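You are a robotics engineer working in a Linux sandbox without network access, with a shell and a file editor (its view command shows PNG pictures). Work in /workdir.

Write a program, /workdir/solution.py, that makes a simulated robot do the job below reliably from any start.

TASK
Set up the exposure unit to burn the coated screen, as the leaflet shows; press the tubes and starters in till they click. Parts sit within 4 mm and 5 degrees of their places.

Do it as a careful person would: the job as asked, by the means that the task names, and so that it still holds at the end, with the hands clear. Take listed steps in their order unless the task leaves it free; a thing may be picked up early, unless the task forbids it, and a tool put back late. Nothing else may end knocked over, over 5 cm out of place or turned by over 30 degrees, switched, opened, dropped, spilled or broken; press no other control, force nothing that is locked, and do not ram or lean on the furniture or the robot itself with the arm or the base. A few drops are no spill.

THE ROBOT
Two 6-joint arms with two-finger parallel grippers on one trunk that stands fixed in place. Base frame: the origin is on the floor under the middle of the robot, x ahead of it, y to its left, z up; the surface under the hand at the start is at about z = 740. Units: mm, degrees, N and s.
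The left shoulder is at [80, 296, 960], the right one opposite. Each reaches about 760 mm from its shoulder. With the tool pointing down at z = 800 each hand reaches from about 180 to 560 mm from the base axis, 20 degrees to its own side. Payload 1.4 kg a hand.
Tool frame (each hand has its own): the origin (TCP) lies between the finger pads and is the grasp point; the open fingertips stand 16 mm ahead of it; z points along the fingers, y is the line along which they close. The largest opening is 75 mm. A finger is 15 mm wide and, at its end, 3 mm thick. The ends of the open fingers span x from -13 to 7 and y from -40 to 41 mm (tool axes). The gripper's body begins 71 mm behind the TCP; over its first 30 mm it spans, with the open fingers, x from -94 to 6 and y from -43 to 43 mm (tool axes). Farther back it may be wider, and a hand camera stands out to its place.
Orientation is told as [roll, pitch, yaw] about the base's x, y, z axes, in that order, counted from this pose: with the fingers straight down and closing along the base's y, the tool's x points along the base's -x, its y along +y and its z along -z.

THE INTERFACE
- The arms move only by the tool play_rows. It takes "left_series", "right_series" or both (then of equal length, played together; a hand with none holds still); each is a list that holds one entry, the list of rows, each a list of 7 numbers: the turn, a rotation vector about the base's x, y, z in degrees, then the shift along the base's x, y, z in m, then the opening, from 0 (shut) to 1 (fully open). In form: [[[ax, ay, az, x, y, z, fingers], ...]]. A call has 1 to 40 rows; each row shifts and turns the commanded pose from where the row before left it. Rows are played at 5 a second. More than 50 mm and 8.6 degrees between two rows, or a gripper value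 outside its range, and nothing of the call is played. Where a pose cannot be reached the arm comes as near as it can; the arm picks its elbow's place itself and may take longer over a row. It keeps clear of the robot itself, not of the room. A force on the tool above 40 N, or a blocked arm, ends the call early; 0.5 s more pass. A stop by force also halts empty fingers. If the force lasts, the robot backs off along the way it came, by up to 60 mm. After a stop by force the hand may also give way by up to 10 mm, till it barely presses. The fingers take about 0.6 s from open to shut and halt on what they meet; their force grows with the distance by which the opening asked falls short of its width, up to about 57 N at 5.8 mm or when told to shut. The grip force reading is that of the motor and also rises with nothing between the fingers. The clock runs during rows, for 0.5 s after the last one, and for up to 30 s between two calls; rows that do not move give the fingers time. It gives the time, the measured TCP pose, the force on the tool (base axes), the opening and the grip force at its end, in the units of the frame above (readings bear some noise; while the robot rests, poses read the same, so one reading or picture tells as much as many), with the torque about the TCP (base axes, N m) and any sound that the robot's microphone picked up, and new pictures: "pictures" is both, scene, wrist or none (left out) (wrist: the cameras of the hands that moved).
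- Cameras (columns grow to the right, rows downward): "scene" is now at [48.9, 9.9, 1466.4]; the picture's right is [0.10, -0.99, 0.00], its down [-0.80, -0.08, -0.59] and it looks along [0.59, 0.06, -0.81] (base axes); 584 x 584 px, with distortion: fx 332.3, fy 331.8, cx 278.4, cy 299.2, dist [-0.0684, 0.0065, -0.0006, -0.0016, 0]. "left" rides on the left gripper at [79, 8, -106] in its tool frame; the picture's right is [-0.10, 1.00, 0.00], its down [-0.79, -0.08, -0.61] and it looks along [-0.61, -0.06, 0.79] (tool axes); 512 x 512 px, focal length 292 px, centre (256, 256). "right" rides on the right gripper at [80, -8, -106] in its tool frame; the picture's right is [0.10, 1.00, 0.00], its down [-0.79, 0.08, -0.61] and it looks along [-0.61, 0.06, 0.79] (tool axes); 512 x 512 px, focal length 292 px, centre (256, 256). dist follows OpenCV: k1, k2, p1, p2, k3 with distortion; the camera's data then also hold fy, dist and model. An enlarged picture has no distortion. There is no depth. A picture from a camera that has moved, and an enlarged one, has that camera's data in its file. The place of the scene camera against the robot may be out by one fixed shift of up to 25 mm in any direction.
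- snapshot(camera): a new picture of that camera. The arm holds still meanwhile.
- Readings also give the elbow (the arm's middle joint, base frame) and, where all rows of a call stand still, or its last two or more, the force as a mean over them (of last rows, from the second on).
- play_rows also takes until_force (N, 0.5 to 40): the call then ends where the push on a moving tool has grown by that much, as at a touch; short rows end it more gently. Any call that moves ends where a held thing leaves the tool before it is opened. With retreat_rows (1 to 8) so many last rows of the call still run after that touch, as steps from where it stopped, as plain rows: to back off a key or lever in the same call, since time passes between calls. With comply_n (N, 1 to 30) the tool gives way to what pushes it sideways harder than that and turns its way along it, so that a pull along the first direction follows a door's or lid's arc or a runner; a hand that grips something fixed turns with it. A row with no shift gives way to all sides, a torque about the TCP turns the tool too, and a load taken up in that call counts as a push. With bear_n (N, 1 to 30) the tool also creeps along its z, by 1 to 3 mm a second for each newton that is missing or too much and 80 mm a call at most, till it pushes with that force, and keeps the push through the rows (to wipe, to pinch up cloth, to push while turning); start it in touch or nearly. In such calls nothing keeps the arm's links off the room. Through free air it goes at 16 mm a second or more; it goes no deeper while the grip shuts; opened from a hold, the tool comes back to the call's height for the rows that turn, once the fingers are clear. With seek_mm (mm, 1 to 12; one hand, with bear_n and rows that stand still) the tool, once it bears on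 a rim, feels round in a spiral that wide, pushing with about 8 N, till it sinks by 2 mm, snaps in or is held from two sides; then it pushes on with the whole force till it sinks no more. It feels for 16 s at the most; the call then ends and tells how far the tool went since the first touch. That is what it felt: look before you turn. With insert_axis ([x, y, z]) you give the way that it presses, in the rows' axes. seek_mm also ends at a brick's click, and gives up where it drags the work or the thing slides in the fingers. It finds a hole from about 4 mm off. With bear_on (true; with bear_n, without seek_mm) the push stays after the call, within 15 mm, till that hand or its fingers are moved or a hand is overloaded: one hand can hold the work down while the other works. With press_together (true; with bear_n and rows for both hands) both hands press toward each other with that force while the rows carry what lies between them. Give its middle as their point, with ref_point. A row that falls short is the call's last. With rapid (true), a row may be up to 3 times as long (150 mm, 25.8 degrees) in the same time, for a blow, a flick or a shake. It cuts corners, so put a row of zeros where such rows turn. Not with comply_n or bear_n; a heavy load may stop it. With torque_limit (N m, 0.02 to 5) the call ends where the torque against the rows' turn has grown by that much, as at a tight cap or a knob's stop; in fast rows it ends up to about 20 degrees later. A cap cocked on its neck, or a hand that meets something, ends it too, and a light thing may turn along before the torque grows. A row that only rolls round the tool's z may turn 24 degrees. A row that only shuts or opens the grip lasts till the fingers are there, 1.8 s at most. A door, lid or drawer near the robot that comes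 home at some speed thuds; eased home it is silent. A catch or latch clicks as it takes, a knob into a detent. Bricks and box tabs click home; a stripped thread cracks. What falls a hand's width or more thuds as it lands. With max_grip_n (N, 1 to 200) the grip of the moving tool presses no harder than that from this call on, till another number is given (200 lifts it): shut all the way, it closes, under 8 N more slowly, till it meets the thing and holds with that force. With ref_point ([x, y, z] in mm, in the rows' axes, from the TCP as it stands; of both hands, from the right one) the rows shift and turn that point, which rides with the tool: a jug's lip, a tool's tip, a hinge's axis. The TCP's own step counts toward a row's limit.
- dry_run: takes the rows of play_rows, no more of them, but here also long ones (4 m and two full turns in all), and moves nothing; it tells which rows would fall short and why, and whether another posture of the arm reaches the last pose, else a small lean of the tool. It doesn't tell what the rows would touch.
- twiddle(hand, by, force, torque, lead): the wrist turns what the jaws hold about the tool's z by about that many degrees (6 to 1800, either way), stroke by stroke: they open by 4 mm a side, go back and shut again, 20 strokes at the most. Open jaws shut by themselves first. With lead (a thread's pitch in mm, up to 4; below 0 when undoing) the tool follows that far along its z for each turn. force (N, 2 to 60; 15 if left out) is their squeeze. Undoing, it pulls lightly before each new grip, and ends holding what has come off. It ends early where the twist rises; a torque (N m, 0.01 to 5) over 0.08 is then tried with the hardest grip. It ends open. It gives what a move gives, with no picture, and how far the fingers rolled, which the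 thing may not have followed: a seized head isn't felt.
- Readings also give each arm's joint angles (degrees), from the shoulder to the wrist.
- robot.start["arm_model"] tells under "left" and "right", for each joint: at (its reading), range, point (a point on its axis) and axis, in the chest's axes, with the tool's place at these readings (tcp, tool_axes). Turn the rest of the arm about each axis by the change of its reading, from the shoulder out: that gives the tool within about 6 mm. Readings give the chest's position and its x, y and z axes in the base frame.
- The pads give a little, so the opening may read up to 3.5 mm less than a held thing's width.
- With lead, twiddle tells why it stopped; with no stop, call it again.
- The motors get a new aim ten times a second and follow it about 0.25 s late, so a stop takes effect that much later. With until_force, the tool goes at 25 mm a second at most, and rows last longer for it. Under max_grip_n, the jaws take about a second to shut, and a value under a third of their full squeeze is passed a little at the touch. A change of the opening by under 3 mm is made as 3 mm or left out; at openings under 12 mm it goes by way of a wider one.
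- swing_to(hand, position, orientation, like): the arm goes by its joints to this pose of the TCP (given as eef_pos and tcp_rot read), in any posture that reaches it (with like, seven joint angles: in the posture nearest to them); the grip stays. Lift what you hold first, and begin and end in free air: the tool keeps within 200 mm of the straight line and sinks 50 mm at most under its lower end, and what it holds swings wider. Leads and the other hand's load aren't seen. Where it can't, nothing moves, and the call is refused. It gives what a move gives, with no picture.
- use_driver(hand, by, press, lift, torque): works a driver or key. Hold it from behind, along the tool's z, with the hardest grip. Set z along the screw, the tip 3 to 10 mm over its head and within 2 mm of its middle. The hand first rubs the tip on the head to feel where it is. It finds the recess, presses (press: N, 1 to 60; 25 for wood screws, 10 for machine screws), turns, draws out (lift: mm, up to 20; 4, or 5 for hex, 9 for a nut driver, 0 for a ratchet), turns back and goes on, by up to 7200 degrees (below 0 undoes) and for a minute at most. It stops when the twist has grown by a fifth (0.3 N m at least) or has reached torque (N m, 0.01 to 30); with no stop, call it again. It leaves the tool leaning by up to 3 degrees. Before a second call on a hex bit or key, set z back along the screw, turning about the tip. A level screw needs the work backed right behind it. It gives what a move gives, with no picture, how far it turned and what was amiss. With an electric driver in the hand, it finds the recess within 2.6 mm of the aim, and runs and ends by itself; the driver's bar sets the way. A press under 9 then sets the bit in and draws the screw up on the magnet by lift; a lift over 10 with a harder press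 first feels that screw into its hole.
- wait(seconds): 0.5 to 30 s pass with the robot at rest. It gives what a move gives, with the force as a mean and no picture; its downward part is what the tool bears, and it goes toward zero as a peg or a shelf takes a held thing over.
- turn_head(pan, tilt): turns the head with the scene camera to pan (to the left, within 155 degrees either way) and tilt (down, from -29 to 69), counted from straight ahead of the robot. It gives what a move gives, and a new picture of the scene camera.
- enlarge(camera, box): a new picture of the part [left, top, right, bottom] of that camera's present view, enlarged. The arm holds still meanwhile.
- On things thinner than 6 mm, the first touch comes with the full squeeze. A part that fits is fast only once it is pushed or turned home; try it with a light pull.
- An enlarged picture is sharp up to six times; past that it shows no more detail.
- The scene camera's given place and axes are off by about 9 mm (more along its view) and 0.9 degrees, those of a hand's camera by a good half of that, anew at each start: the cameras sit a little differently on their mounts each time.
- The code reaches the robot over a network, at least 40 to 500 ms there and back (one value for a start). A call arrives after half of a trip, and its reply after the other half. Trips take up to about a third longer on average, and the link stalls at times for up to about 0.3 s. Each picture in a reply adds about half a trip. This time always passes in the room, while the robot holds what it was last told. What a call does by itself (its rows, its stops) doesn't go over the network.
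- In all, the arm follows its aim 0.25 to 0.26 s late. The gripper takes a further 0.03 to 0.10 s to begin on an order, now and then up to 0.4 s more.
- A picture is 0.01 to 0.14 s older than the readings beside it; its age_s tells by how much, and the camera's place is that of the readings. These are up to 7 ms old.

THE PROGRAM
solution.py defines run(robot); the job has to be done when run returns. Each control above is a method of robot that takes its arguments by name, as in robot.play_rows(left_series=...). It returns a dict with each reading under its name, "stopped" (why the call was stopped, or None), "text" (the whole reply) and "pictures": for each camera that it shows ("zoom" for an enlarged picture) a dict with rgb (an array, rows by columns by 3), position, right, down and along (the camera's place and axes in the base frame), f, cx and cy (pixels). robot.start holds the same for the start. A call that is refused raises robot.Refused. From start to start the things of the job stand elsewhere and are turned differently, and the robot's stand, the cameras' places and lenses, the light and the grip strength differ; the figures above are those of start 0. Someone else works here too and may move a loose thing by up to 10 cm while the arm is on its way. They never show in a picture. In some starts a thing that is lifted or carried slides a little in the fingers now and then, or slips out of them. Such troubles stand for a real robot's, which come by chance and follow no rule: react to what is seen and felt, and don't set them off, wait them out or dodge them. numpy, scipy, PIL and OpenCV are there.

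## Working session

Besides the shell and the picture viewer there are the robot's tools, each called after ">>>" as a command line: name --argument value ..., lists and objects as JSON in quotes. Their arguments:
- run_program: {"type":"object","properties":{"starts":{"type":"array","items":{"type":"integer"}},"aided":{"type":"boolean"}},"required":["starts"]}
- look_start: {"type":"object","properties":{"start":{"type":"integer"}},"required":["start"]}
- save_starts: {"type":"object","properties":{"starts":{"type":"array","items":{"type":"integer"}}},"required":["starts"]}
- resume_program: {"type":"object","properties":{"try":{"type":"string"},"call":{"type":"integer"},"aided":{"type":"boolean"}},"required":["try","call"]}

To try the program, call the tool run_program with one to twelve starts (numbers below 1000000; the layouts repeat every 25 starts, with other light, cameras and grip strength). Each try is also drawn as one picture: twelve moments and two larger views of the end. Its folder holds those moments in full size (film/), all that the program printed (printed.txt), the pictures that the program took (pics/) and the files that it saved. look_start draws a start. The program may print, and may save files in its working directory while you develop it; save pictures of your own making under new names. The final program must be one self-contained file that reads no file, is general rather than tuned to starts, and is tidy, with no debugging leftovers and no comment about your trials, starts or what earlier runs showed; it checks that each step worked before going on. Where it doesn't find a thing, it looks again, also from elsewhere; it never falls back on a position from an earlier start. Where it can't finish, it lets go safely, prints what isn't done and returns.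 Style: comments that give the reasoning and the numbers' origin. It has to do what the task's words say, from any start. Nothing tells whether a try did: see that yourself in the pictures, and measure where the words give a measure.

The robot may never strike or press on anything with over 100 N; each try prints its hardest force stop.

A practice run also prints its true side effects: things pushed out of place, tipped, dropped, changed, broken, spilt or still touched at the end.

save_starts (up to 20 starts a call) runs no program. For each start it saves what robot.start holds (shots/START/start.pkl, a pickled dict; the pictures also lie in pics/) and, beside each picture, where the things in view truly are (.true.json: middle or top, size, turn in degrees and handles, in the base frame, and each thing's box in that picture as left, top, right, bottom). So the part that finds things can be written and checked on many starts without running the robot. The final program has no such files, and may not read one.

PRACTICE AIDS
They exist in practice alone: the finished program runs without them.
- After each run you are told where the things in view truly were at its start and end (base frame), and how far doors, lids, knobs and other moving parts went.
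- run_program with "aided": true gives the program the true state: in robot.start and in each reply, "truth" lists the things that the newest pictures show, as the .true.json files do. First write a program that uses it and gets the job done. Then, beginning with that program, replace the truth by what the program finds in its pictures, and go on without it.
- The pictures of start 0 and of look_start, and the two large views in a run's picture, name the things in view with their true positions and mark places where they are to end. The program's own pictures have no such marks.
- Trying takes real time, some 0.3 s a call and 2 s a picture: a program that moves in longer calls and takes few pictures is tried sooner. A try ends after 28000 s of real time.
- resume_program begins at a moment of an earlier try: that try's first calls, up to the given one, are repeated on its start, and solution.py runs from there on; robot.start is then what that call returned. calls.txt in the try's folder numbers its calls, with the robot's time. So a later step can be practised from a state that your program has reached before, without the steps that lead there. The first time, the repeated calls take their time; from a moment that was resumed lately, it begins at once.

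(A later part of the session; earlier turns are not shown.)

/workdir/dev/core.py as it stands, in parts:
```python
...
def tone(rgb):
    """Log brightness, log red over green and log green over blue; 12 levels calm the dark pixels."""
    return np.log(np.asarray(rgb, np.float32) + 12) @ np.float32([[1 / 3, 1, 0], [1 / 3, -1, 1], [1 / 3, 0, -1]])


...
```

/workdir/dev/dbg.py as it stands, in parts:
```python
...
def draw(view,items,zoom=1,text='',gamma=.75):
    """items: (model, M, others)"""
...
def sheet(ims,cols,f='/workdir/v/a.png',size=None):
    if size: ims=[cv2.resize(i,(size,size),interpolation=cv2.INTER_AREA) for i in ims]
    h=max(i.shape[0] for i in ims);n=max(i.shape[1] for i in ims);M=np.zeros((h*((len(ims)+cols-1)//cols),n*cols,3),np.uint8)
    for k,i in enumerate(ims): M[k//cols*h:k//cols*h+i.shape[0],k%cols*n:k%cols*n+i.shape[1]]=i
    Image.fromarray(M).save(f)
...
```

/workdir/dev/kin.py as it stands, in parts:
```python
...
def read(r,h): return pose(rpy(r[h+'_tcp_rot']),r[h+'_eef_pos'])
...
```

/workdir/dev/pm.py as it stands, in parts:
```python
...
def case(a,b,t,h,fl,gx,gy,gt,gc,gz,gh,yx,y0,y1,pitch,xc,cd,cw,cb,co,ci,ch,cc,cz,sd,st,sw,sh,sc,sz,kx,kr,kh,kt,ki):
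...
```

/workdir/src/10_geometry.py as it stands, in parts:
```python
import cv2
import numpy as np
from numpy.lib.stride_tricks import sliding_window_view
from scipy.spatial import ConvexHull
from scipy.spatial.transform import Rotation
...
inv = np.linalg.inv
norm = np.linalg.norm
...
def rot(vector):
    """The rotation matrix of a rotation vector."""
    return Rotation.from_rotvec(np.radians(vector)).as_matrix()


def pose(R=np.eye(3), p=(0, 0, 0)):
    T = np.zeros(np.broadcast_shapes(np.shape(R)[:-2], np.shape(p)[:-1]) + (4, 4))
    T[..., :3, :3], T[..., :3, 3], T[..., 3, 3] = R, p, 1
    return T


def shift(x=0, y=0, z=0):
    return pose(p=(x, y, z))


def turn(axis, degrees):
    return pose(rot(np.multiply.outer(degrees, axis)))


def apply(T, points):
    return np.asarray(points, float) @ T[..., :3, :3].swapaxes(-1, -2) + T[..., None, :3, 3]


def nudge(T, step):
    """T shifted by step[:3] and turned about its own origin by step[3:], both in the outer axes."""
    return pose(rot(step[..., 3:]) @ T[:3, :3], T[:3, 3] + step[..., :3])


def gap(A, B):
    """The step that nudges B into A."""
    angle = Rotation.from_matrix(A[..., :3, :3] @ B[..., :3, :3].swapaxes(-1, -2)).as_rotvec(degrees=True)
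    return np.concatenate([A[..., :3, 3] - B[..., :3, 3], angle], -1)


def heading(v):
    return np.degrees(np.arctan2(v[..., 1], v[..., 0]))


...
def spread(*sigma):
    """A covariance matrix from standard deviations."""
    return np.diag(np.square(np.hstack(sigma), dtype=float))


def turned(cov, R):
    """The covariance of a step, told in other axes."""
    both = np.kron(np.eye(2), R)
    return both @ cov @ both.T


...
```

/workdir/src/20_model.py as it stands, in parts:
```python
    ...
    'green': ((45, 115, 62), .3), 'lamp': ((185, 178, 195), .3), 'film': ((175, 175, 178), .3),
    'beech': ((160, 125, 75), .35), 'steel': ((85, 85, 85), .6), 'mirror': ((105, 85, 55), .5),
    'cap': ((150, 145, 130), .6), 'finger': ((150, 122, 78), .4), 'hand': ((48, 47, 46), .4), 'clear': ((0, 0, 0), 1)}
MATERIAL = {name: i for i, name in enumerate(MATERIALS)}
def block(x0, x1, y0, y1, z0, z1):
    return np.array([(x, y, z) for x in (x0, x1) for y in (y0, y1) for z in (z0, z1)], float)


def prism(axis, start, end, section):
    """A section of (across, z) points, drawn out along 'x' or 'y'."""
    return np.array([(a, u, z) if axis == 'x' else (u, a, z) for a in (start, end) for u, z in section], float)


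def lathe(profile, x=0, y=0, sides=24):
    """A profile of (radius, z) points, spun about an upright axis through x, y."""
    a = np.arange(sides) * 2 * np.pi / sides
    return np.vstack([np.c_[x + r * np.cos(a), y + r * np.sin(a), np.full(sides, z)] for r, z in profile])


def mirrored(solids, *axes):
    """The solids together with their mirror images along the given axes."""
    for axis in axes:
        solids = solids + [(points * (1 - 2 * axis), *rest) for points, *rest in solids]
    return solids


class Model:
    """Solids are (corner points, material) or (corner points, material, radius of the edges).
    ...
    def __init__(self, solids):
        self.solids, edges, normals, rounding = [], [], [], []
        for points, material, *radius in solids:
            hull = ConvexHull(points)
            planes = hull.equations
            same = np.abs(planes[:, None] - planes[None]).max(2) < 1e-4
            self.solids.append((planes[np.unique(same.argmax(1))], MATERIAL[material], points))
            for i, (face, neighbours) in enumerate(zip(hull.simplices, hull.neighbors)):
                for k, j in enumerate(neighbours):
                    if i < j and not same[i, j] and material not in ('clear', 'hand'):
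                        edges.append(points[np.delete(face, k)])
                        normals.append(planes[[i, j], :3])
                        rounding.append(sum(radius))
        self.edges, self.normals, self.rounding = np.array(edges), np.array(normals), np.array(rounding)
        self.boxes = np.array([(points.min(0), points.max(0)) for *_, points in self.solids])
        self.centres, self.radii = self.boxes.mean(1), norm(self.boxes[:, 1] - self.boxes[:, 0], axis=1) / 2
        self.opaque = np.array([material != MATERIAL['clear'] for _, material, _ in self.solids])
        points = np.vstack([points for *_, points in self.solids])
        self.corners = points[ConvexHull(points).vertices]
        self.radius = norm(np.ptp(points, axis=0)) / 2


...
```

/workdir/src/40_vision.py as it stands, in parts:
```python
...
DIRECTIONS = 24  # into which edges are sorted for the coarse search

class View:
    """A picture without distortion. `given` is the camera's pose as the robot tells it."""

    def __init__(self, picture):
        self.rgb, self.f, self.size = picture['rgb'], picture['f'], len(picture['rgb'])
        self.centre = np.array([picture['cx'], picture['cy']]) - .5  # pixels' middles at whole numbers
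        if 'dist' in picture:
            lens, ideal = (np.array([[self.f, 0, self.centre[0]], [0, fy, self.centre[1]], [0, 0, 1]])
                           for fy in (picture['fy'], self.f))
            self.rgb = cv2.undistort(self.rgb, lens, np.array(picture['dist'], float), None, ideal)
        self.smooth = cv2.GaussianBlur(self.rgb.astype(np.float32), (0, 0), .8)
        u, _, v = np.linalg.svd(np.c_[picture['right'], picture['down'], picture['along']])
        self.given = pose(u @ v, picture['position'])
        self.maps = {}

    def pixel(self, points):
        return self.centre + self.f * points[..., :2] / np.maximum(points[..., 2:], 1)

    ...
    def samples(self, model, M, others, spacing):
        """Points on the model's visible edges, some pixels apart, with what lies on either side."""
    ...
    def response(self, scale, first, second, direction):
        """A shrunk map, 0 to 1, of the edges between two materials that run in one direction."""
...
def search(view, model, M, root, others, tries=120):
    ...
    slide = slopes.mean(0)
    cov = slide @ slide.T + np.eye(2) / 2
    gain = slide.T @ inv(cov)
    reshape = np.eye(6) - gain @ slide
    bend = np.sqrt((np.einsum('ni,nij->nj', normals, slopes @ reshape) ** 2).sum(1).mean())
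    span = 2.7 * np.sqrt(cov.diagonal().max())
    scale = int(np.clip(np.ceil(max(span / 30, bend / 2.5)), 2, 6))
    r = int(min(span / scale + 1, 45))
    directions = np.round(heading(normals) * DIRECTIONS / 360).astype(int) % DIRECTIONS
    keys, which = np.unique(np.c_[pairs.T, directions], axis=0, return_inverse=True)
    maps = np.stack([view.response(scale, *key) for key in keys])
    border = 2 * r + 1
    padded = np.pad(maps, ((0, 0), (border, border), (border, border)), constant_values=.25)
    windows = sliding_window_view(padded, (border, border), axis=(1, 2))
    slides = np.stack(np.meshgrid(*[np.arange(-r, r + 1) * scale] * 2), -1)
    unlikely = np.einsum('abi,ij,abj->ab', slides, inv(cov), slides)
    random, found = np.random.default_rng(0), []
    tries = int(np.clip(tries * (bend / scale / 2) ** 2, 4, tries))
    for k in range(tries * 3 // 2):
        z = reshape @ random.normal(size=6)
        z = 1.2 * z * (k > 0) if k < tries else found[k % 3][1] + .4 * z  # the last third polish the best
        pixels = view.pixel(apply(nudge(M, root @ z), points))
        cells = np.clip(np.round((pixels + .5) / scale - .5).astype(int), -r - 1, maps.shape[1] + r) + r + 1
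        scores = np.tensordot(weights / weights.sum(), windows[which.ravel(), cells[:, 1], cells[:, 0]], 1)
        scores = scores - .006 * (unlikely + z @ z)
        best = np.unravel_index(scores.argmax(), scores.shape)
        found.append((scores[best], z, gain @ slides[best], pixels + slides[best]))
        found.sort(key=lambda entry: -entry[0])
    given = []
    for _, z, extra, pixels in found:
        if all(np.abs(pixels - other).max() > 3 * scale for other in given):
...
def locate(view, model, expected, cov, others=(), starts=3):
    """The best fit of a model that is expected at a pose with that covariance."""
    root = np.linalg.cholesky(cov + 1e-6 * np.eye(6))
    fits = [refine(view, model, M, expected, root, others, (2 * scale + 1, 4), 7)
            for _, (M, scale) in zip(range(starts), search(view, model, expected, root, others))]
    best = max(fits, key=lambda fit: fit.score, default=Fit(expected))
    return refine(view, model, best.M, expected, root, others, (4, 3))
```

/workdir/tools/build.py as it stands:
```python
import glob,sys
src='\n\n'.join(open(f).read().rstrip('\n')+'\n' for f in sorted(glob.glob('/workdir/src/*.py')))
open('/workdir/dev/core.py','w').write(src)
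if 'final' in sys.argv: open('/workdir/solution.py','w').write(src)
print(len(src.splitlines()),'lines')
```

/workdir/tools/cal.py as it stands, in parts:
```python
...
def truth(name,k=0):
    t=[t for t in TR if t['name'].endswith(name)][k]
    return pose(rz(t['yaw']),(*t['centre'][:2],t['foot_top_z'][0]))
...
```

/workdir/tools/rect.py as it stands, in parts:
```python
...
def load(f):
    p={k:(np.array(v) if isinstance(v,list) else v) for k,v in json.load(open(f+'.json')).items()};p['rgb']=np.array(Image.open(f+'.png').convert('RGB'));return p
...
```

View /workdir/v/a.png

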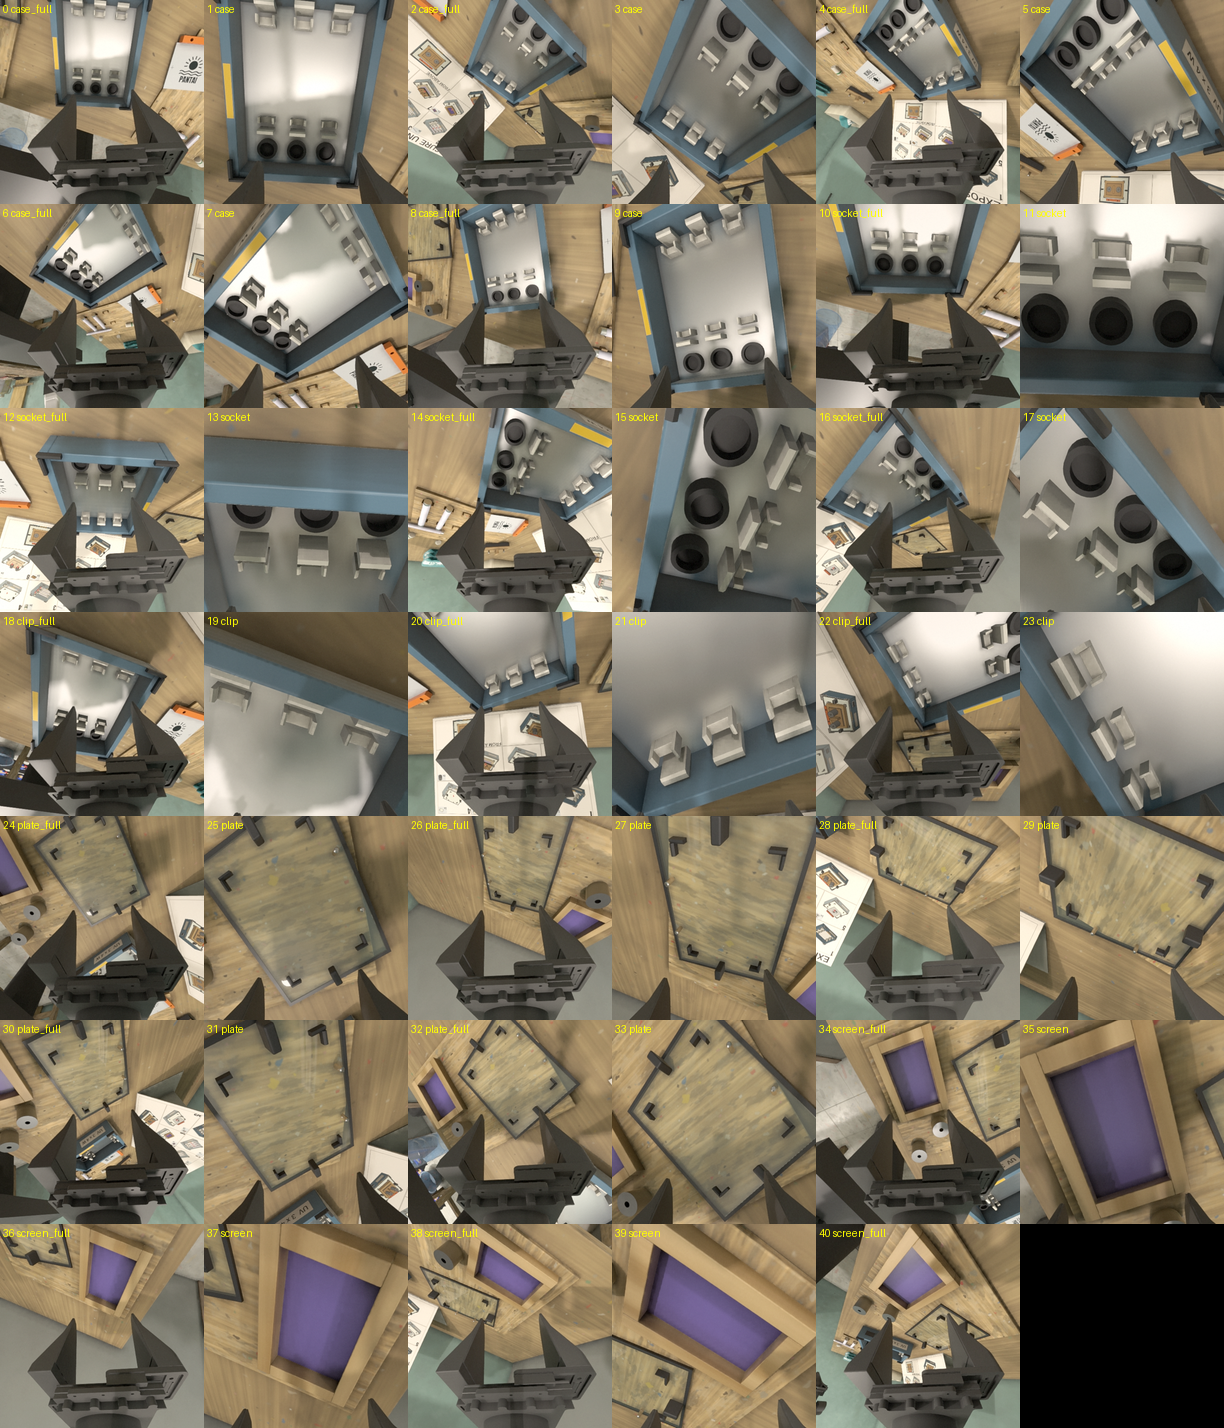

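```bash
cd /workdir; python - <<'E'
s=open('src/10_geometry.py').read()
s=s.replace("pose(rot(step[..., 3:]) @ T[:3, :3], T[:3, 3] + step[..., :3])","pose(rot(step[..., 3:]) @ T[..., :3, :3], T[..., :3, 3] + step[..., :3])")
s=s.replace('''    """The rotation matrix of a rotation vector."""
    return Rotation.from_rotvec(np.radians(vector)).as_matrix()''','''    """The rotation matrix of a rotation vector."""
    flat = Rotation.from_rotvec(np.radians(vector).reshape(-1, 3))
    return flat.as_matrix().reshape(np.shape(vector)[:-1] + (3, 3))''')
open('src/10_geometry.py','w').write(s)
s=open('src/40_vision.py').read()
s=s.replace("self.rgb, self.f, self.size = picture['rgb'], picture['f'], len(picture['rgb'])","self.rgb, self.f, self.size = picture['rgb'], picture['f'], np.array(picture['rgb'].shape[1::-1])")
s=s.replace("-r - 1, maps.shape[1] + r) + r + 1","-r - 1, last + r) + r + 1").replace("    border = 2 * r + 1\n","    border, last = 2 * r + 1, np.array(maps.shape[:0:-1])\n")
s=s.replace("""    directions = np.round(heading(normals) * DIRECTIONS / 360).astype(int) % DIRECTIONS
    keys, which = np.unique(np.c_[pairs.T, directions], axis=0, return_inverse=True)""","""    keys, which = np.unique(np.c_[pairs.T, sorted_direction(normals)], axis=0, return_inverse=True)""")
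s=s.replace('''class View:''','''def sorted_direction(normals):
    return np.round(heading(normals) * DIRECTIONS / 360).astype(int) % DIRECTIONS


class View:''')
open('src/40_vision.py','w').write(s)
E
cat > src/30_shapes.py <<'E'
# ------------------------------------------------------------------------------------------------
# The things of the job, with sizes measured in close pictures. Flat things have their origin in
# the middle of the underside and their back toward +y; round ones have it in their centre and
# their axis along z.
# ------------------------------------------------------------------------------------------------

TABLE = 740.
ROWS = (-45, 0, 45)  # y of the lamps in the case
TUBE_X, SOCKET_X = -24, 78


def corner_guides(x, y, length, thickness, bottom, top):
    """Four black angles around a rectangle of half sizes x and y, with a lead-in of 2 mm."""
    def section(inner):
        outer = inner + thickness
        return [(outer, bottom), (inner, bottom), (inner, top - 2), (inner + 2, top), (outer, top)]
    return mirrored([(prism('x', x + thickness - length, x + thickness, section(y)), 'black'),
                     (prism('y', y + thickness - length, y + thickness, section(x)), 'black')], X, Y)


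def shifted(solids, x=0, y=0):
    return [(points + (x, y, 0), *rest) for points, *rest in solids]


def case_solids():
    solids = [(block(-102, 102, -78, 78, 0, 8), 'floor'), (block(-30, 30, -88, -80, 56, 56.2), 'yellow')]
    solids += mirrored([(block(-114, 114, 78, 90, 0, 56), 'blue', 1.2)], Y)
    solids += mirrored([(block(102, 114, -78, 78, 0, 56), 'blue', 1.2)], X)
    solids += corner_guides(109, 85, 30, 5, 56, 65)
    clip = mirrored([(prism('x', 54, 62, [(11.2, 8), (8.2, 8), (8.2, 28.1), (10.7, 30), (11.2, 30)]), 'white')], Y)
    clip += [(block(54, 62, -8.2, 8.2, 8, 20), 'white'),
             (prism('y', -11, 11, [(69.5, 8), (75.5, 8), (75.5, 37.3), (71.5, 37.3), (69.5, 35.3)]), 'white')]
    socket = [(lathe([(15, 8), (15, 21)]), 'black'), (lathe([(11, 21), (11, 21.05)]), 'hole')]
    for y in ROWS:
        solids += shifted(mirrored(clip, X), TUBE_X, y) + shifted(socket, SOCKET_X, y)
    return solids


def glass_solids():
    tab_and_pin = [(block(83, 104.5, -4.8, 4.8, 4, 30), 'black', 1.5),
                   (lathe([(2.9, 4), (2.9, 23.3), (1.7, 24.5)], 35, 68, 12), 'mirror')]
    return ([(block(-103, 103, -79, 79, 0, 4), 'clear')] + mirrored([(block(-108, 108, 79, 84, 0, 4), 'black')], Y)
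            + mirrored([(block(103, 108, -79, 79, 0, 4), 'black')] + tab_and_pin, X)
            + shifted(corner_guides(75.9, 55.9, 16, 4, 4, 14), y=-2))


def film_solids():
    return ([(block(-60, 60, -63, 49, 0, .6), 'film'), (block(-55, 55, 49, 63, 0, 12.1), 'orange'),
             (lathe([(11.25, .6), (11.25, .65)], 0, 2), 'black')]
            + mirrored([(lathe([(3.7, 12.1), (3.7, 12.15)], 35, 56, 16), 'hole')], X))


def screen_solids():
    return ([(block(-59, 59, -39, 39, 0, 1.6), 'purple')] + mirrored([(block(-75, 75, 39, 55, 0, 20), 'beech', 1)], Y)
            + mirrored([(block(59, 75, -39, 39, 0, 20), 'beech', 1)], X))


def pad_solids():
    peg = [(lathe([(3.8, 23.7), (3.8, 38.8)], 37, 0, 12), 'mirror'), (lathe([(3.8, 38.8), (2.6, 40)], 37, 0, 12), 'steel')]
    return [(block(-57.5, 57.5, -37.5, 37.5, 0, 19.4), 'black'), (block(-57.5, 57.5, -37.5, 37.5, 19.4, 23.7), 'beech', 1),
            (block(-6, 6, -25, 25, 23.7, 47), 'beech', 1.5)] + mirrored(peg, X)


def weight_solids():
    face = [(lathe([(18, 18), (18, 18.03)], sides=32), 'steel'), (lathe([(4.7, 18), (4.7, 18.06)], sides=16), 'hole')]
    return [(lathe([(18, -18), (18, 18)], sides=32), 'mirror')] + mirrored(face, Z)


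def starter_solids():
    return [(lathe([(8.8, -18), (10.5, -16.6), (10.5, 6)]), 'white'), (lathe([(10.5, 6), (10.5, 12)]), 'green'),
            (lathe([(10.5, 12), (10.5, 17.3), (9.1, 18)]), 'white')]


def tube_solids():
    return [(lathe([(7.9, -59.3), (7.9, 59.3)]), 'lamp')] + mirrored([(lathe([(8, 59.3), (8, 68)]), 'cap')], Z)
E
cat > src/50_finding.py <<'E'
# ------------------------------------------------------------------------------------------------
# Finding things anywhere on the table, in a picture that is redrawn as if taken straight down.
# ------------------------------------------------------------------------------------------------

def overhead(views, camera, region):
    """One view, at 1 mm a pixel, of the region (x0, x1, y0, y1) from views that share a camera pose.

    The first view is the whole picture; the others are enlargements, each with its own exposure.
    """
    x0, x1, y0, y1 = region
    eye = camera[:3, 3]
    f, size = eye[2] - TABLE, (int(y1 - y0), int(x1 - x0))
    centre = np.array([y1 - eye[1], x1 - eye[0]])
    to_rays = camera[:3, :3].T @ np.c_[-Y, -X, -Z] @ np.array([[1, 0, -centre[0]], [0, 1, -centre[1]], [0, 0, f]])
    total, shares, whole = 0, 0, None
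    for view in views:
        warp = np.array([[view.f, 0, view.centre[0]], [0, view.f, view.centre[1]], [0, 0, 1]]) @ to_rays
        feather = np.float32(np.outer(*(np.hanning(n) for n in view.size[::-1])))
        rgb, share = (cv2.warpPerspective(image, warp, size, flags=cv2.INTER_LINEAR | cv2.WARP_INVERSE_MAP)
                      for image in (np.float32(view.rgb), feather))
        if whole is None:
            whole, share = rgb, share * 1e-4
        elif share.max() > .01:
            rgb *= whole[share > .01].mean(0) / rgb[share > .01].mean(0)
        total, shares = total + rgb * share[..., None], shares + share[..., None]
    rgb = np.uint8(np.clip(total / np.maximum(shares, 1e-12), 0, 255))
    return View(dict(rgb=rgb, f=f, cx=centre[0] + .5, cy=centre[1] + .5, position=eye, right=-Y, down=-X, along=-Z))


def scan(top, model, rests, count):
    """The likeliest world poses of a model in an overhead view; rests are its poses at x = y = 0.

    Seen straight down, a thing that slides over the table keeps its outline, but for the way its
    upright sides show. So one outline serves for a patch of some 350 mm.
    """
    scale = int(np.clip(model.radius / 15, 2, 6))  # larger things leave more slack between two yaws
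    to_camera, found = inv(top.given), []
    patches = np.ceil(top.size / 350).astype(int)
    half = (top.size / patches / scale / 2).astype(int) + 1
    for index in np.ndindex(*patches):
        middle = (np.array(index) + .5) * top.size / patches
        best, which = np.zeros(2 * half[::-1], np.float32), np.zeros(2 * half[::-1], int)
        for k, rest in enumerate(rests):
            M = to_camera @ rest
            M[:2, 3] = (middle - top.centre) * M[2, 3] / top.f
            points, normals, pairs, weights = top.samples(model, M, (), 2 * scale)
            corners = np.round((top.pixel(apply(M, points)) + .5) / scale - .5).astype(int) - half
            scores = np.zeros_like(best)
            for corner, pair, direction, weight in zip(corners, pairs.T, sorted_direction(normals), weights):
                edges = top.response(scale, *pair, direction)
                (left, up), (right, down) = np.maximum(corner, 0), np.minimum(corner + 2 * half, edges.shape[::-1])
                scores[up - corner[1]:down - corner[1], left - corner[0]:right - corner[0]] += \
                    edges[up:down, left:right] * np.float32(weight / weights.sum())
            which[scores > best] = k
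            best = np.maximum(best, scores)
        peaks = np.argwhere((best >= cv2.dilate(best, np.ones((9, 9), np.uint8))) & (best > .2))
        for row, column in peaks:
            M = to_camera @ rests[which[row, column]]
            M[:2, 3] = (middle + (np.array([column, row]) - half) * scale - top.centre) * M[2, 3] / top.f
            found.append((best[row, column], top.given @ M))
    top.maps.clear()
    return sorted(found, key=lambda entry: -entry[0])[:count]
E
python tools/build.py
cat > tools/find1.py <<'E'
import sys;sys.path.insert(0,'/workdir/dev')
from dbg import *
def yaws(n,span,rest): return turn(Z,np.arange(n)*span/n)@rest
LY=turn(Y,90)
K=dict(case=(case_solids,yaws(48,360,shift(z=740)),1),plate=(glass_solids,yaws(24,180,shift(z=748)),1),positive=(film_solids,yaws(40,360,shift(z=748)),1),
 screen=(screen_solids,yaws(20,180,shift(z=748)),1),pad=(pad_solids,yaws(20,180,shift(z=747)),1),tube=(tube_solids,yaws(24,180,shift(z=757)@LY),3),
 starter=(starter_solids,np.r_[yaws(18,360,shift(z=757)@LY),[shift(z=765)]],3),weight=(weight_solids,np.r_[yaws(9,180,shift(z=765)@LY),[shift(z=765)]],2))
def topview(s):
    L=pickle.load(open(f'runs/008_start{s}/log.pkl','rb'));V=[View(e['pic']) for e in L if e['name'] in('scene','tile')]
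    return overhead(V,V[0].given,(200,880,-700,700))
if __name__=='__main__':
  ims=[]
  for s in map(int,sys.argv[1:]):
    t0=time.time();top=topview(s);TR=pickle.load(open(f'runs/008_start{s}/truth.pkl','rb'));items=[];out=[]
    for n,(sol,rests,cnt) in K.items():
        m=Model(sol());t1=time.time();F=scan(top,m,rests,cnt+4);C=np.array([t['centre'] for t in TR if t['name'].endswith(n)]);o=[]
        for sc,T in F:
            f=locate(top,m,inv(top.given)@T,turned(spread(5,5,6,3,3,5),top.given[:3,:3].T),starts=1)
            d=norm(C[:,:2]-(top.given@f.M)[:2,3],axis=1).min();o.append('%s%.0f/%.0f'%('*' if d<35 else '',sc*100,f.score*100))
            if d<35: items.append((m,f.M,[]))
        out.append(n[:3]+' '+' '.join(o))
    print(s,'%.0fs'%(time.time()-t0),' | '.join(out));ims.append(draw(top,items))
  sheet(ims[:2],1)
E
python tools/find1.py 0 5
```

```text
555 lines
0 10s cas *69/84 35/29 30/15 29/19 29/15 | pla *72/80 *50/79 46/25 *42/79 38/21 | pos *92/91 *51/62 47/43 47/45 43/26 | scr *88/88 51/50 42/31 39/37 37/28 | pad *71/71 64/61 58/62 50/38 50/29 | tub *90/82 *90/86 *88/87 76/50 71/47 69/31 65/27 | sta *86/90 *83/92 *79/75 *54/42 *53/56 *52/40 44/34 | wei *93/86 *92/85 78/70 76/69 74/67 *73/39
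5 10s cas *66/81 34/20 33/17 32/17 32/18 | pla *67/78 *65/78 47/18 41/20 *39/41 | pos *89/87 *63/58 50/48 50/46 49/37 | scr *85/90 *85/90 51/52 51/33 42/29 | pad *74/77 55/63 55/58 52/33 50/41 | tub *93/88 *90/84 *89/86 83/38 81/42 79/42 78/43 | sta *90/82 *90/90 *79/88 *54/62 *53/59 *52/54 43/28 | wei *98/90 73/68 69/49 67/63 66/43 65/56
```

View /workdir/v/a.png

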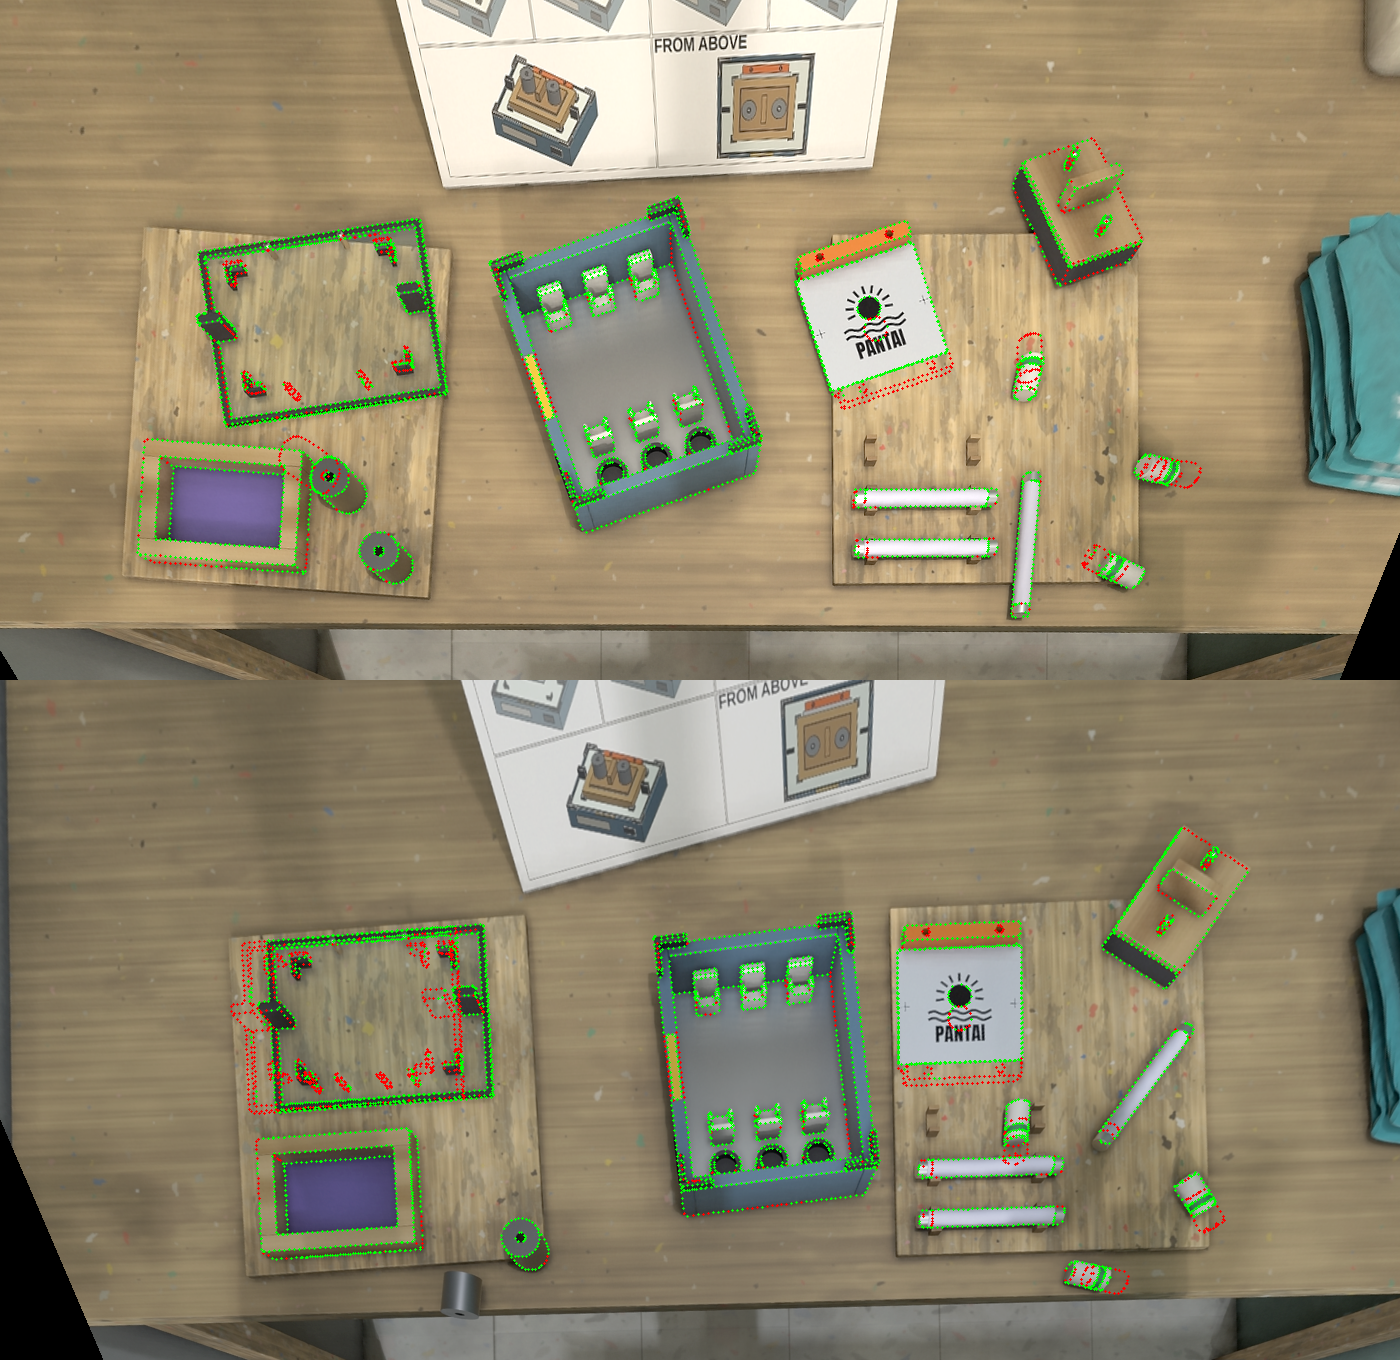

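```bash
cd /workdir
cat >> src/30_shapes.py <<'E'


def board_solids():
    return [(block(-150, 150, -170, 170, 0, 9), 'wood')]


def lamp_board_solids():
    cradle = [(block(-4, 4, -12, 12, 9, 13), 'cradle')] + mirrored([(block(-4, 4, 9, 12, 13, 21), 'cradle')], Y)
    return board_solids() + [solid for x in (-115, -11) for y in (-142, -94, -46) for solid in shifted(cradle, x, y)]


def leaflet_solids():
    """The foot of the leaflet, which leans back, and the room that it takes up with its stand."""
    return [(prism('x', -215, 215, [(0, 0), (3, 0), (23, 100), (20, 100)]), 'white'),
            (prism('x', -215, 215, [(20, 100), (23, 100), (63, 300), (60, 300)]), 'hand'),
            (block(-220, 220, -5, 150, 0, 300), 'clear')]


# A finger as (z, x of its slanting back edge, thickness) in the tool's frame; its straight edge is at x = 6.5.
FINGER = np.array([(16, -7, 2.7), (8, -14, 4.3), (-2, -23, 5.9), (-14, -38, 8.7), (-28, -58, 14.8),
                   (-42, -78, 23), (-55, -97, 31), (-71, -97, 31)])
TIP = FINGER[0, 0]


@functools.cache
def fingertips(width):
    """The outline of the fingers' last 44 mm as their own camera sees it."""
    rings = [[(6.5, width / 2, z), (6.5, width / 2 + thickness, z), (-7.1 - .84 * (TIP - z), width / 2 + thickness, z),
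              (-7.1 - .84 * (TIP - z), width / 2 + .038 * (TIP - z), z)] for z, _, thickness in FINGER[:5]]
    model = Model(mirrored([(np.array(a + b), 'finger') for a, b in zip(rings, rings[1:])], Y))
    z, y = model.edges[..., 2], model.edges[:, :1, 1]
    joint = (z[:, 0] == z[:, 1]) & (z[:, 0] < TIP)
    inner_crease = (model.normals[..., 0] > .9).any(1) & (model.normals[..., 1] * np.sign(y) < -.9).any(1)
    keep = ~joint & ~inner_crease & (model.normals.prod(1).sum(1) < .9)
    model.edges, model.normals, model.rounding = model.edges[keep], model.normals[keep], model.rounding[keep]
    return model


@functools.cache
def hand_model(width):
    """The gripper, a little oversize, as something that hides other things."""
    rings = [block(back - 1, 7, width / 2 - .3, width / 2 + thickness + .7, z + .7, z) for z, back, thickness in FINGER]
    fingers = [(np.vstack(rings[a:b + 1]), 'hand') for a, b in ((0, 2), (2, 3), (3, 4), (4, 7))]
    return Model(mirrored(fingers, Y) + [(block(-96, 12, -48, 48, -170, -66), 'hand')])


@functools.cache
def hand_points(width):
    """Points that stand for the gripper, its camera and the wrist, and the room that each needs."""
    points = []
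    for z in (16, 12, 8, 3, -2, -8, -14, -21, -28, -42, -55):
        back, thickness = (np.interp(-z, -FINGER[:, 0], FINGER[:, k]) for k in (1, 2))
        points += [(x, side * (width / 2 + y), z) for x in np.linspace(6.5, back, min(7, int(3 - back / 7)))
                   for y in (0, thickness) for side in (1, -1)]
    points += [(x, y, z) for x in (6, -44, -94) for y in (-43, -15, 15, 43) for z in (-71, -101)]
    points += [(x, y, z) for x, z in ((89, -98), (69, -114), (105, -119), (40, -110)) for y in (-21, 0, 21)]
    room = .02 * norm(np.array(points) - (0, 0, TIP), axis=1)  # the hand may lean a degree more than is known
    return np.array(points + [(-44, 0, -120), (-44, 0, -166)], float), np.r_[room, 36, 45]
E
python - <<'E'
s=open('/workdir/src/10_geometry.py').read()
s=s.replace("import cv2\n","import functools\n\nimport cv2\n").replace("from scipy.spatial import ConvexHull","from scipy.linalg import block_diag\nfrom scipy.spatial import ConvexHull")
s=s.replace("""    angle = Rotation.from_matrix(A[..., :3, :3] @ B[..., :3, :3].swapaxes(-1, -2)).as_rotvec(degrees=True)
    return np.concatenate([A[..., :3, 3] - B[..., :3, 3], angle], -1)""","""    R = A[..., :3, :3] @ B[..., :3, :3].swapaxes(-1, -2)
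    angle = Rotation.from_matrix(R.reshape(-1, 3, 3)).as_rotvec(degrees=True).reshape(R.shape[:-1])
    return np.concatenate([A[..., :3, 3] - B[..., :3, 3], angle], -1)""")
open('/workdir/src/10_geometry.py','w').write(s)
s=open('/workdir/src/20_model.py').read()
s=s.replace("'cap': ((150, 145, 130), .6),","'cap': ((150, 145, 130), .6), 'cradle': ((105, 75, 45), .35),\n   ")
s=s.replace("'mirror': ((105, 85, 55), .5)","'mirror': ((78, 70, 55), .45)")
s=s.replace("self.edges, self.normals, self.rounding = np.array(edges), np.array(normals), np.array(rounding)","self.edges, self.normals, self.rounding = np.array(edges), np.array(normals), np.array(rounding)")
open('/workdir/src/20_model.py','w').write(s)
s=open('/workdir/tools/find1.py').read()
s=s.replace("def topview","K.update({'lamp board':(lamp_board_solids,yaws(9,36,shift(z=740)@turn(Z,-106)),1),'glass board':(board_solids,yaws(9,36,shift(z=740)@turn(Z,-106)),1),'leaflet':(leaflet_solids,yaws(15,60,shift(z=740)@turn(Z,-118)),1)})\nimport os\nif 'K' in os.environ: K={k:v for k,v in K.items() if k in os.environ['K']}\ndef topview")
s=s.replace("if t['name'].endswith(n)]);","if t['name'].endswith(n)]+[(0,0,0)]);").replace("if d<35: items","if d<35 or (n=='leaflet' and len(o)==1): items").replace("n[:3]","n[:5]")
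open('/workdir/tools/find1.py','w').write(s)
E
python tools/build.py; K="lamp board,glass board,leaflet,weight" python tools/find1.py 5 12 0 1 2 3 4 7 8 11 13 14
```

```text
618 lines
5 2s weigh *80/68 60/57 57/51 57/50 56/48 54/53 | lamp  59/52 58/50 56/50 53/44 53/42 | glass 78/60 78/69 74/36 73/69 73/51 | leafl 68/85 53/34 47/62 44/38 41/47
12 2s weigh *78/75 *75/68 *69/48 65/31 63/23 60/26 | lamp  62/46 56/47 50/27 50/26 47/39 | glass 83/74 76/57 67/40 64/51 63/33 | leafl 47/76 47/82 44/28 44/20 43/13
0 2s weigh *78/62 *76/65 73/35 73/46 69/54 66/47 | lamp  56/52 55/51 52/24 51/23 50/24 | glass 79/74 70/58 70/32 66/34 65/45 | leafl 65/77 42/10 41/50 41/48 41/60
1 2s weigh *81/73 *78/67 68/53 64/34 60/47 58/43 | lamp  56/37 51/35 50/28 49/30 48/29 | glass 74/57 69/43 68/46 68/41 66/40 | leafl 62/77 43/27 42/45 40/57 40/46
2 2s weigh *79/70 *77/70 66/48 61/39 59/43 57/29 | lamp  59/38 56/50 54/46 54/42 49/26 | glass 71/58 70/44 70/62 65/49 63/37 | leafl 58/75 40/51 39/49 38/39 35/35
3 2s weigh *79/70 *73/69 *66/38 65/61 63/53 61/37 | lamp  64/49 56/49 54/49 54/43 52/22 | glass 81/76 78/76 72/63 71/63 67/33 | leafl 60/74 44/26 42/23 41/55 40/32
4 2s weigh *79/70 63/29 *62/64 61/55 59/34 56/37 | lamp  54/57 52/43 51/45 47/26 46/21 | glass 79/75 71/63 68/51 66/53 65/71 | leafl 60/73 53/29 40/12 40/48 38/14
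7 2s weigh *79/71 *75/70 68/30 *68/39 61/58 60/37 | lamp  64/42 50/29 48/26 46/19 44/30 | glass 74/58 68/68 66/33 62/46 60/38 | leafl 56/75 46/26 41/11 41/13 39/23
8 2s weigh *77/70 *76/66 73/52 *62/29 *62/29 54/38 | lamp  62/55 55/39 46/36 46/28 46/19 | glass 73/73 71/61 67/77 60/31 60/30 | leafl 63/71 46/72 44/43 41/48 38/19
11 2s weigh *78/77 *77/72 70/61 *66/25 61/32 57/67 | lamp  61/49 54/24 53/42 52/37 52/22 | glass 82/68 76/63 69/48 69/42 69/54 | leafl 45/77 43/25 40/18 40/27 39/13
13 2s weigh 79/67 64/41 61/40 58/42 57/23 53/17 | lamp  54/46 54/57 52/42 51/47 50/25 | glass 76/72 72/58 72/59 71/56 67/35 | leafl 57/85 43/25 38/16 37/45 37/49
14 2s weigh *78/65 *77/71 70/41 *62/31 55/41 54/16 | lamp  67/55 64/48 54/51 48/29 47/29 | glass 78/63 78/57 64/61 59/34 59/60 | leafl 56/79 43/13 38/18 38/24 37/14
```

View /workdir/v/a.png

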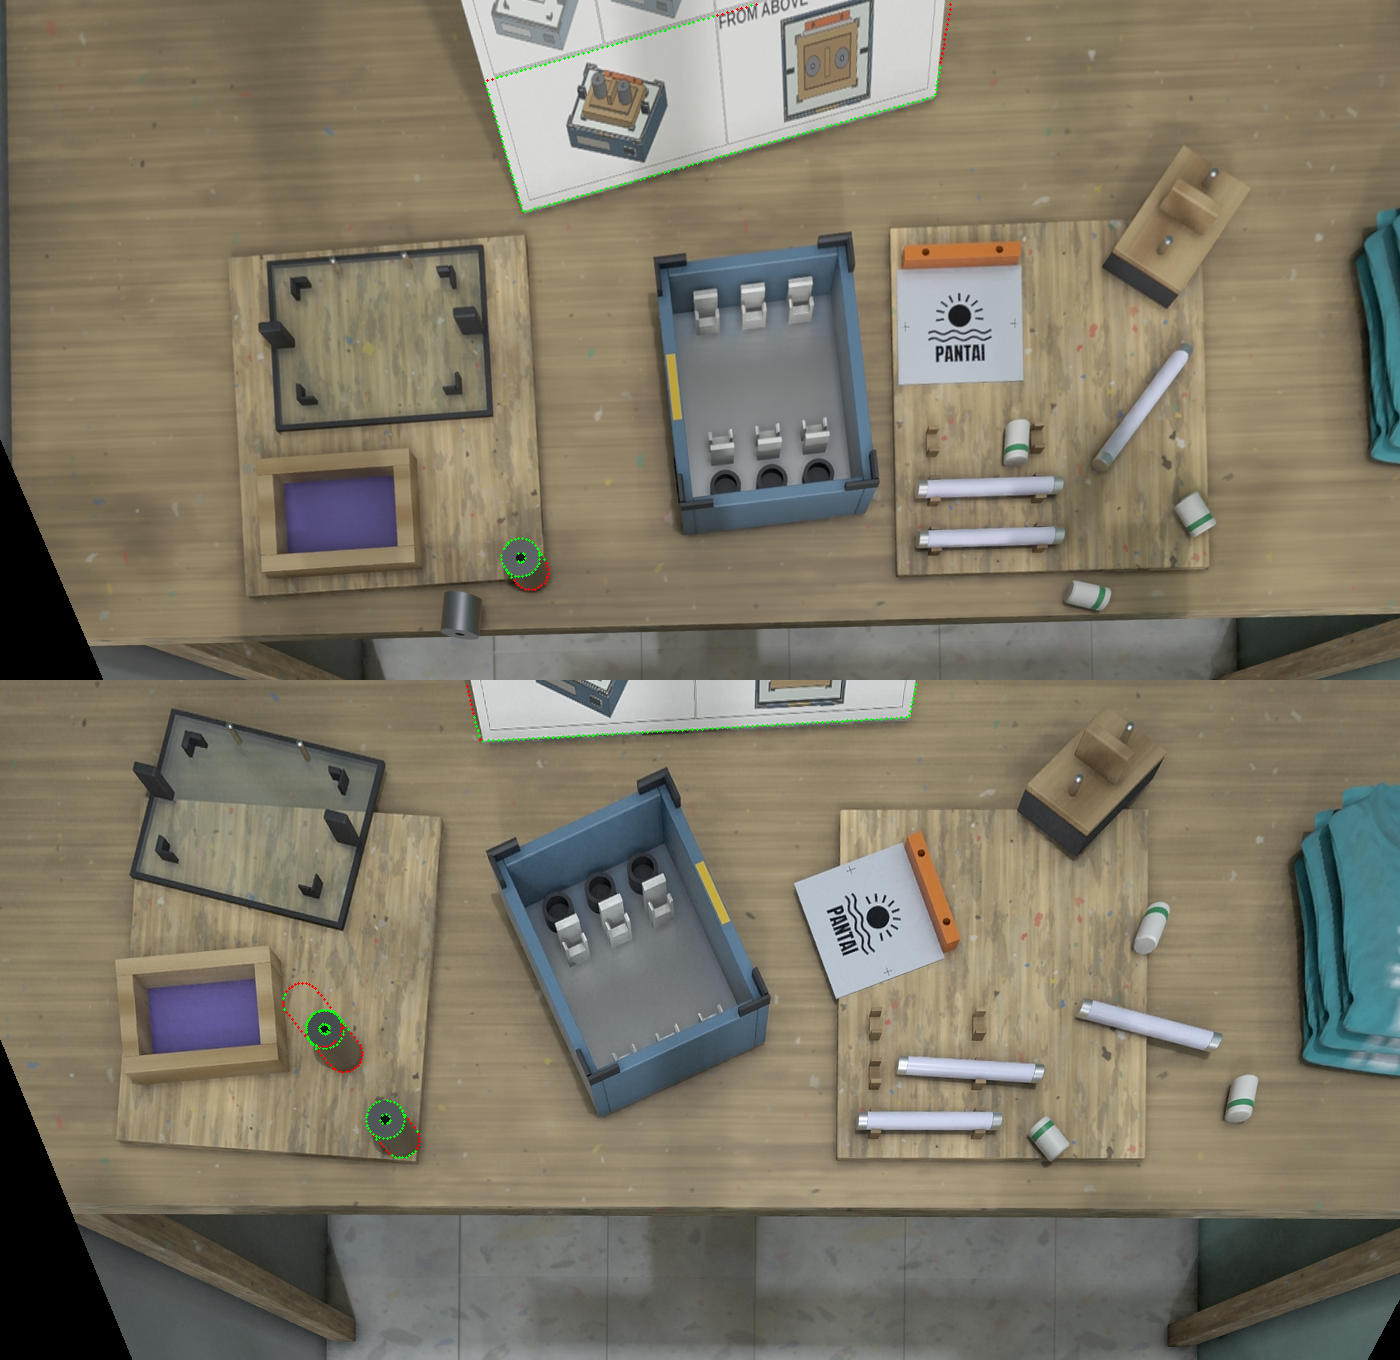

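```bash
cd /workdir; cat > tools/grain.py <<'E'
from find1 import *
ims=[]
for s in STARTS:
    top=topview(s);g=cv2.GaussianBlur(np.ascontiguousarray(tone(top.rgb)[...,0]),(0,0),1.2)
    dx,dy=[np.abs(cv2.Sobel(g,-1,i,1-i))/8 for i in(1,0)]
    e=cv2.medianBlur(np.uint8(np.clip(dx*12000,0,255)),11)
    im=np.dstack([e]*3);TR=pickle.load(open(f'runs/008_start{s}/truth.pkl','rb'))
    print(s,[(t['name'][0],t['centre'][:2],t['yaw']) for t in json.load(open(f'shots/{s}/pics/000_scene.true.json'))['things'] if 'board' in t['name']])
    ims.append(cv2.resize(np.hstack([top.rgb,im]),None,fx=.27,fy=.27,interpolation=cv2.INTER_AREA))
sheet(ims,2)
E
python tools/grain.py
```

```text
0 [('l', [465.0, -268.0], -89.0), ('g', [457.0, 415.0], -94.0)]
1 [('l', [477.0, -322.0], -91.0), ('g', [469.0, 306.0], -88.0)]
2 [('l', [484.0, -244.0], -90.0), ('g', [454.0, 438.0], -89.0)]
3 [('l', [521.0, -334.0], -89.0), ('g', [533.0, 344.0], -91.0)]
4 [('g', [433.0, 418.0], -91.0), ('l', [422.0, -282.0], -93.0)]
5 [('l', [466.0, -331.0], -90.0), ('g', [467.0, 321.0], -88.0)]
7 [('l', [518.0, -415.0], -90.0), ('g', [504.0, 254.0], -91.0)]
8 [('l', [420.0, -235.0], -90.0)]
11 [('g', [577.0, 317.0], -90.0), ('l', [577.0, -311.0], -90.0)]
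12 [('l', [570.0, -285.0], -90.0), ('g', [575.0, 417.0], -94.0)]
13 [('l', [511.0, -314.0], -89.0), ('g', [522.0, 381.0], -90.0)]
14 [('l', [515.0, -286.0], -90.0)]
```

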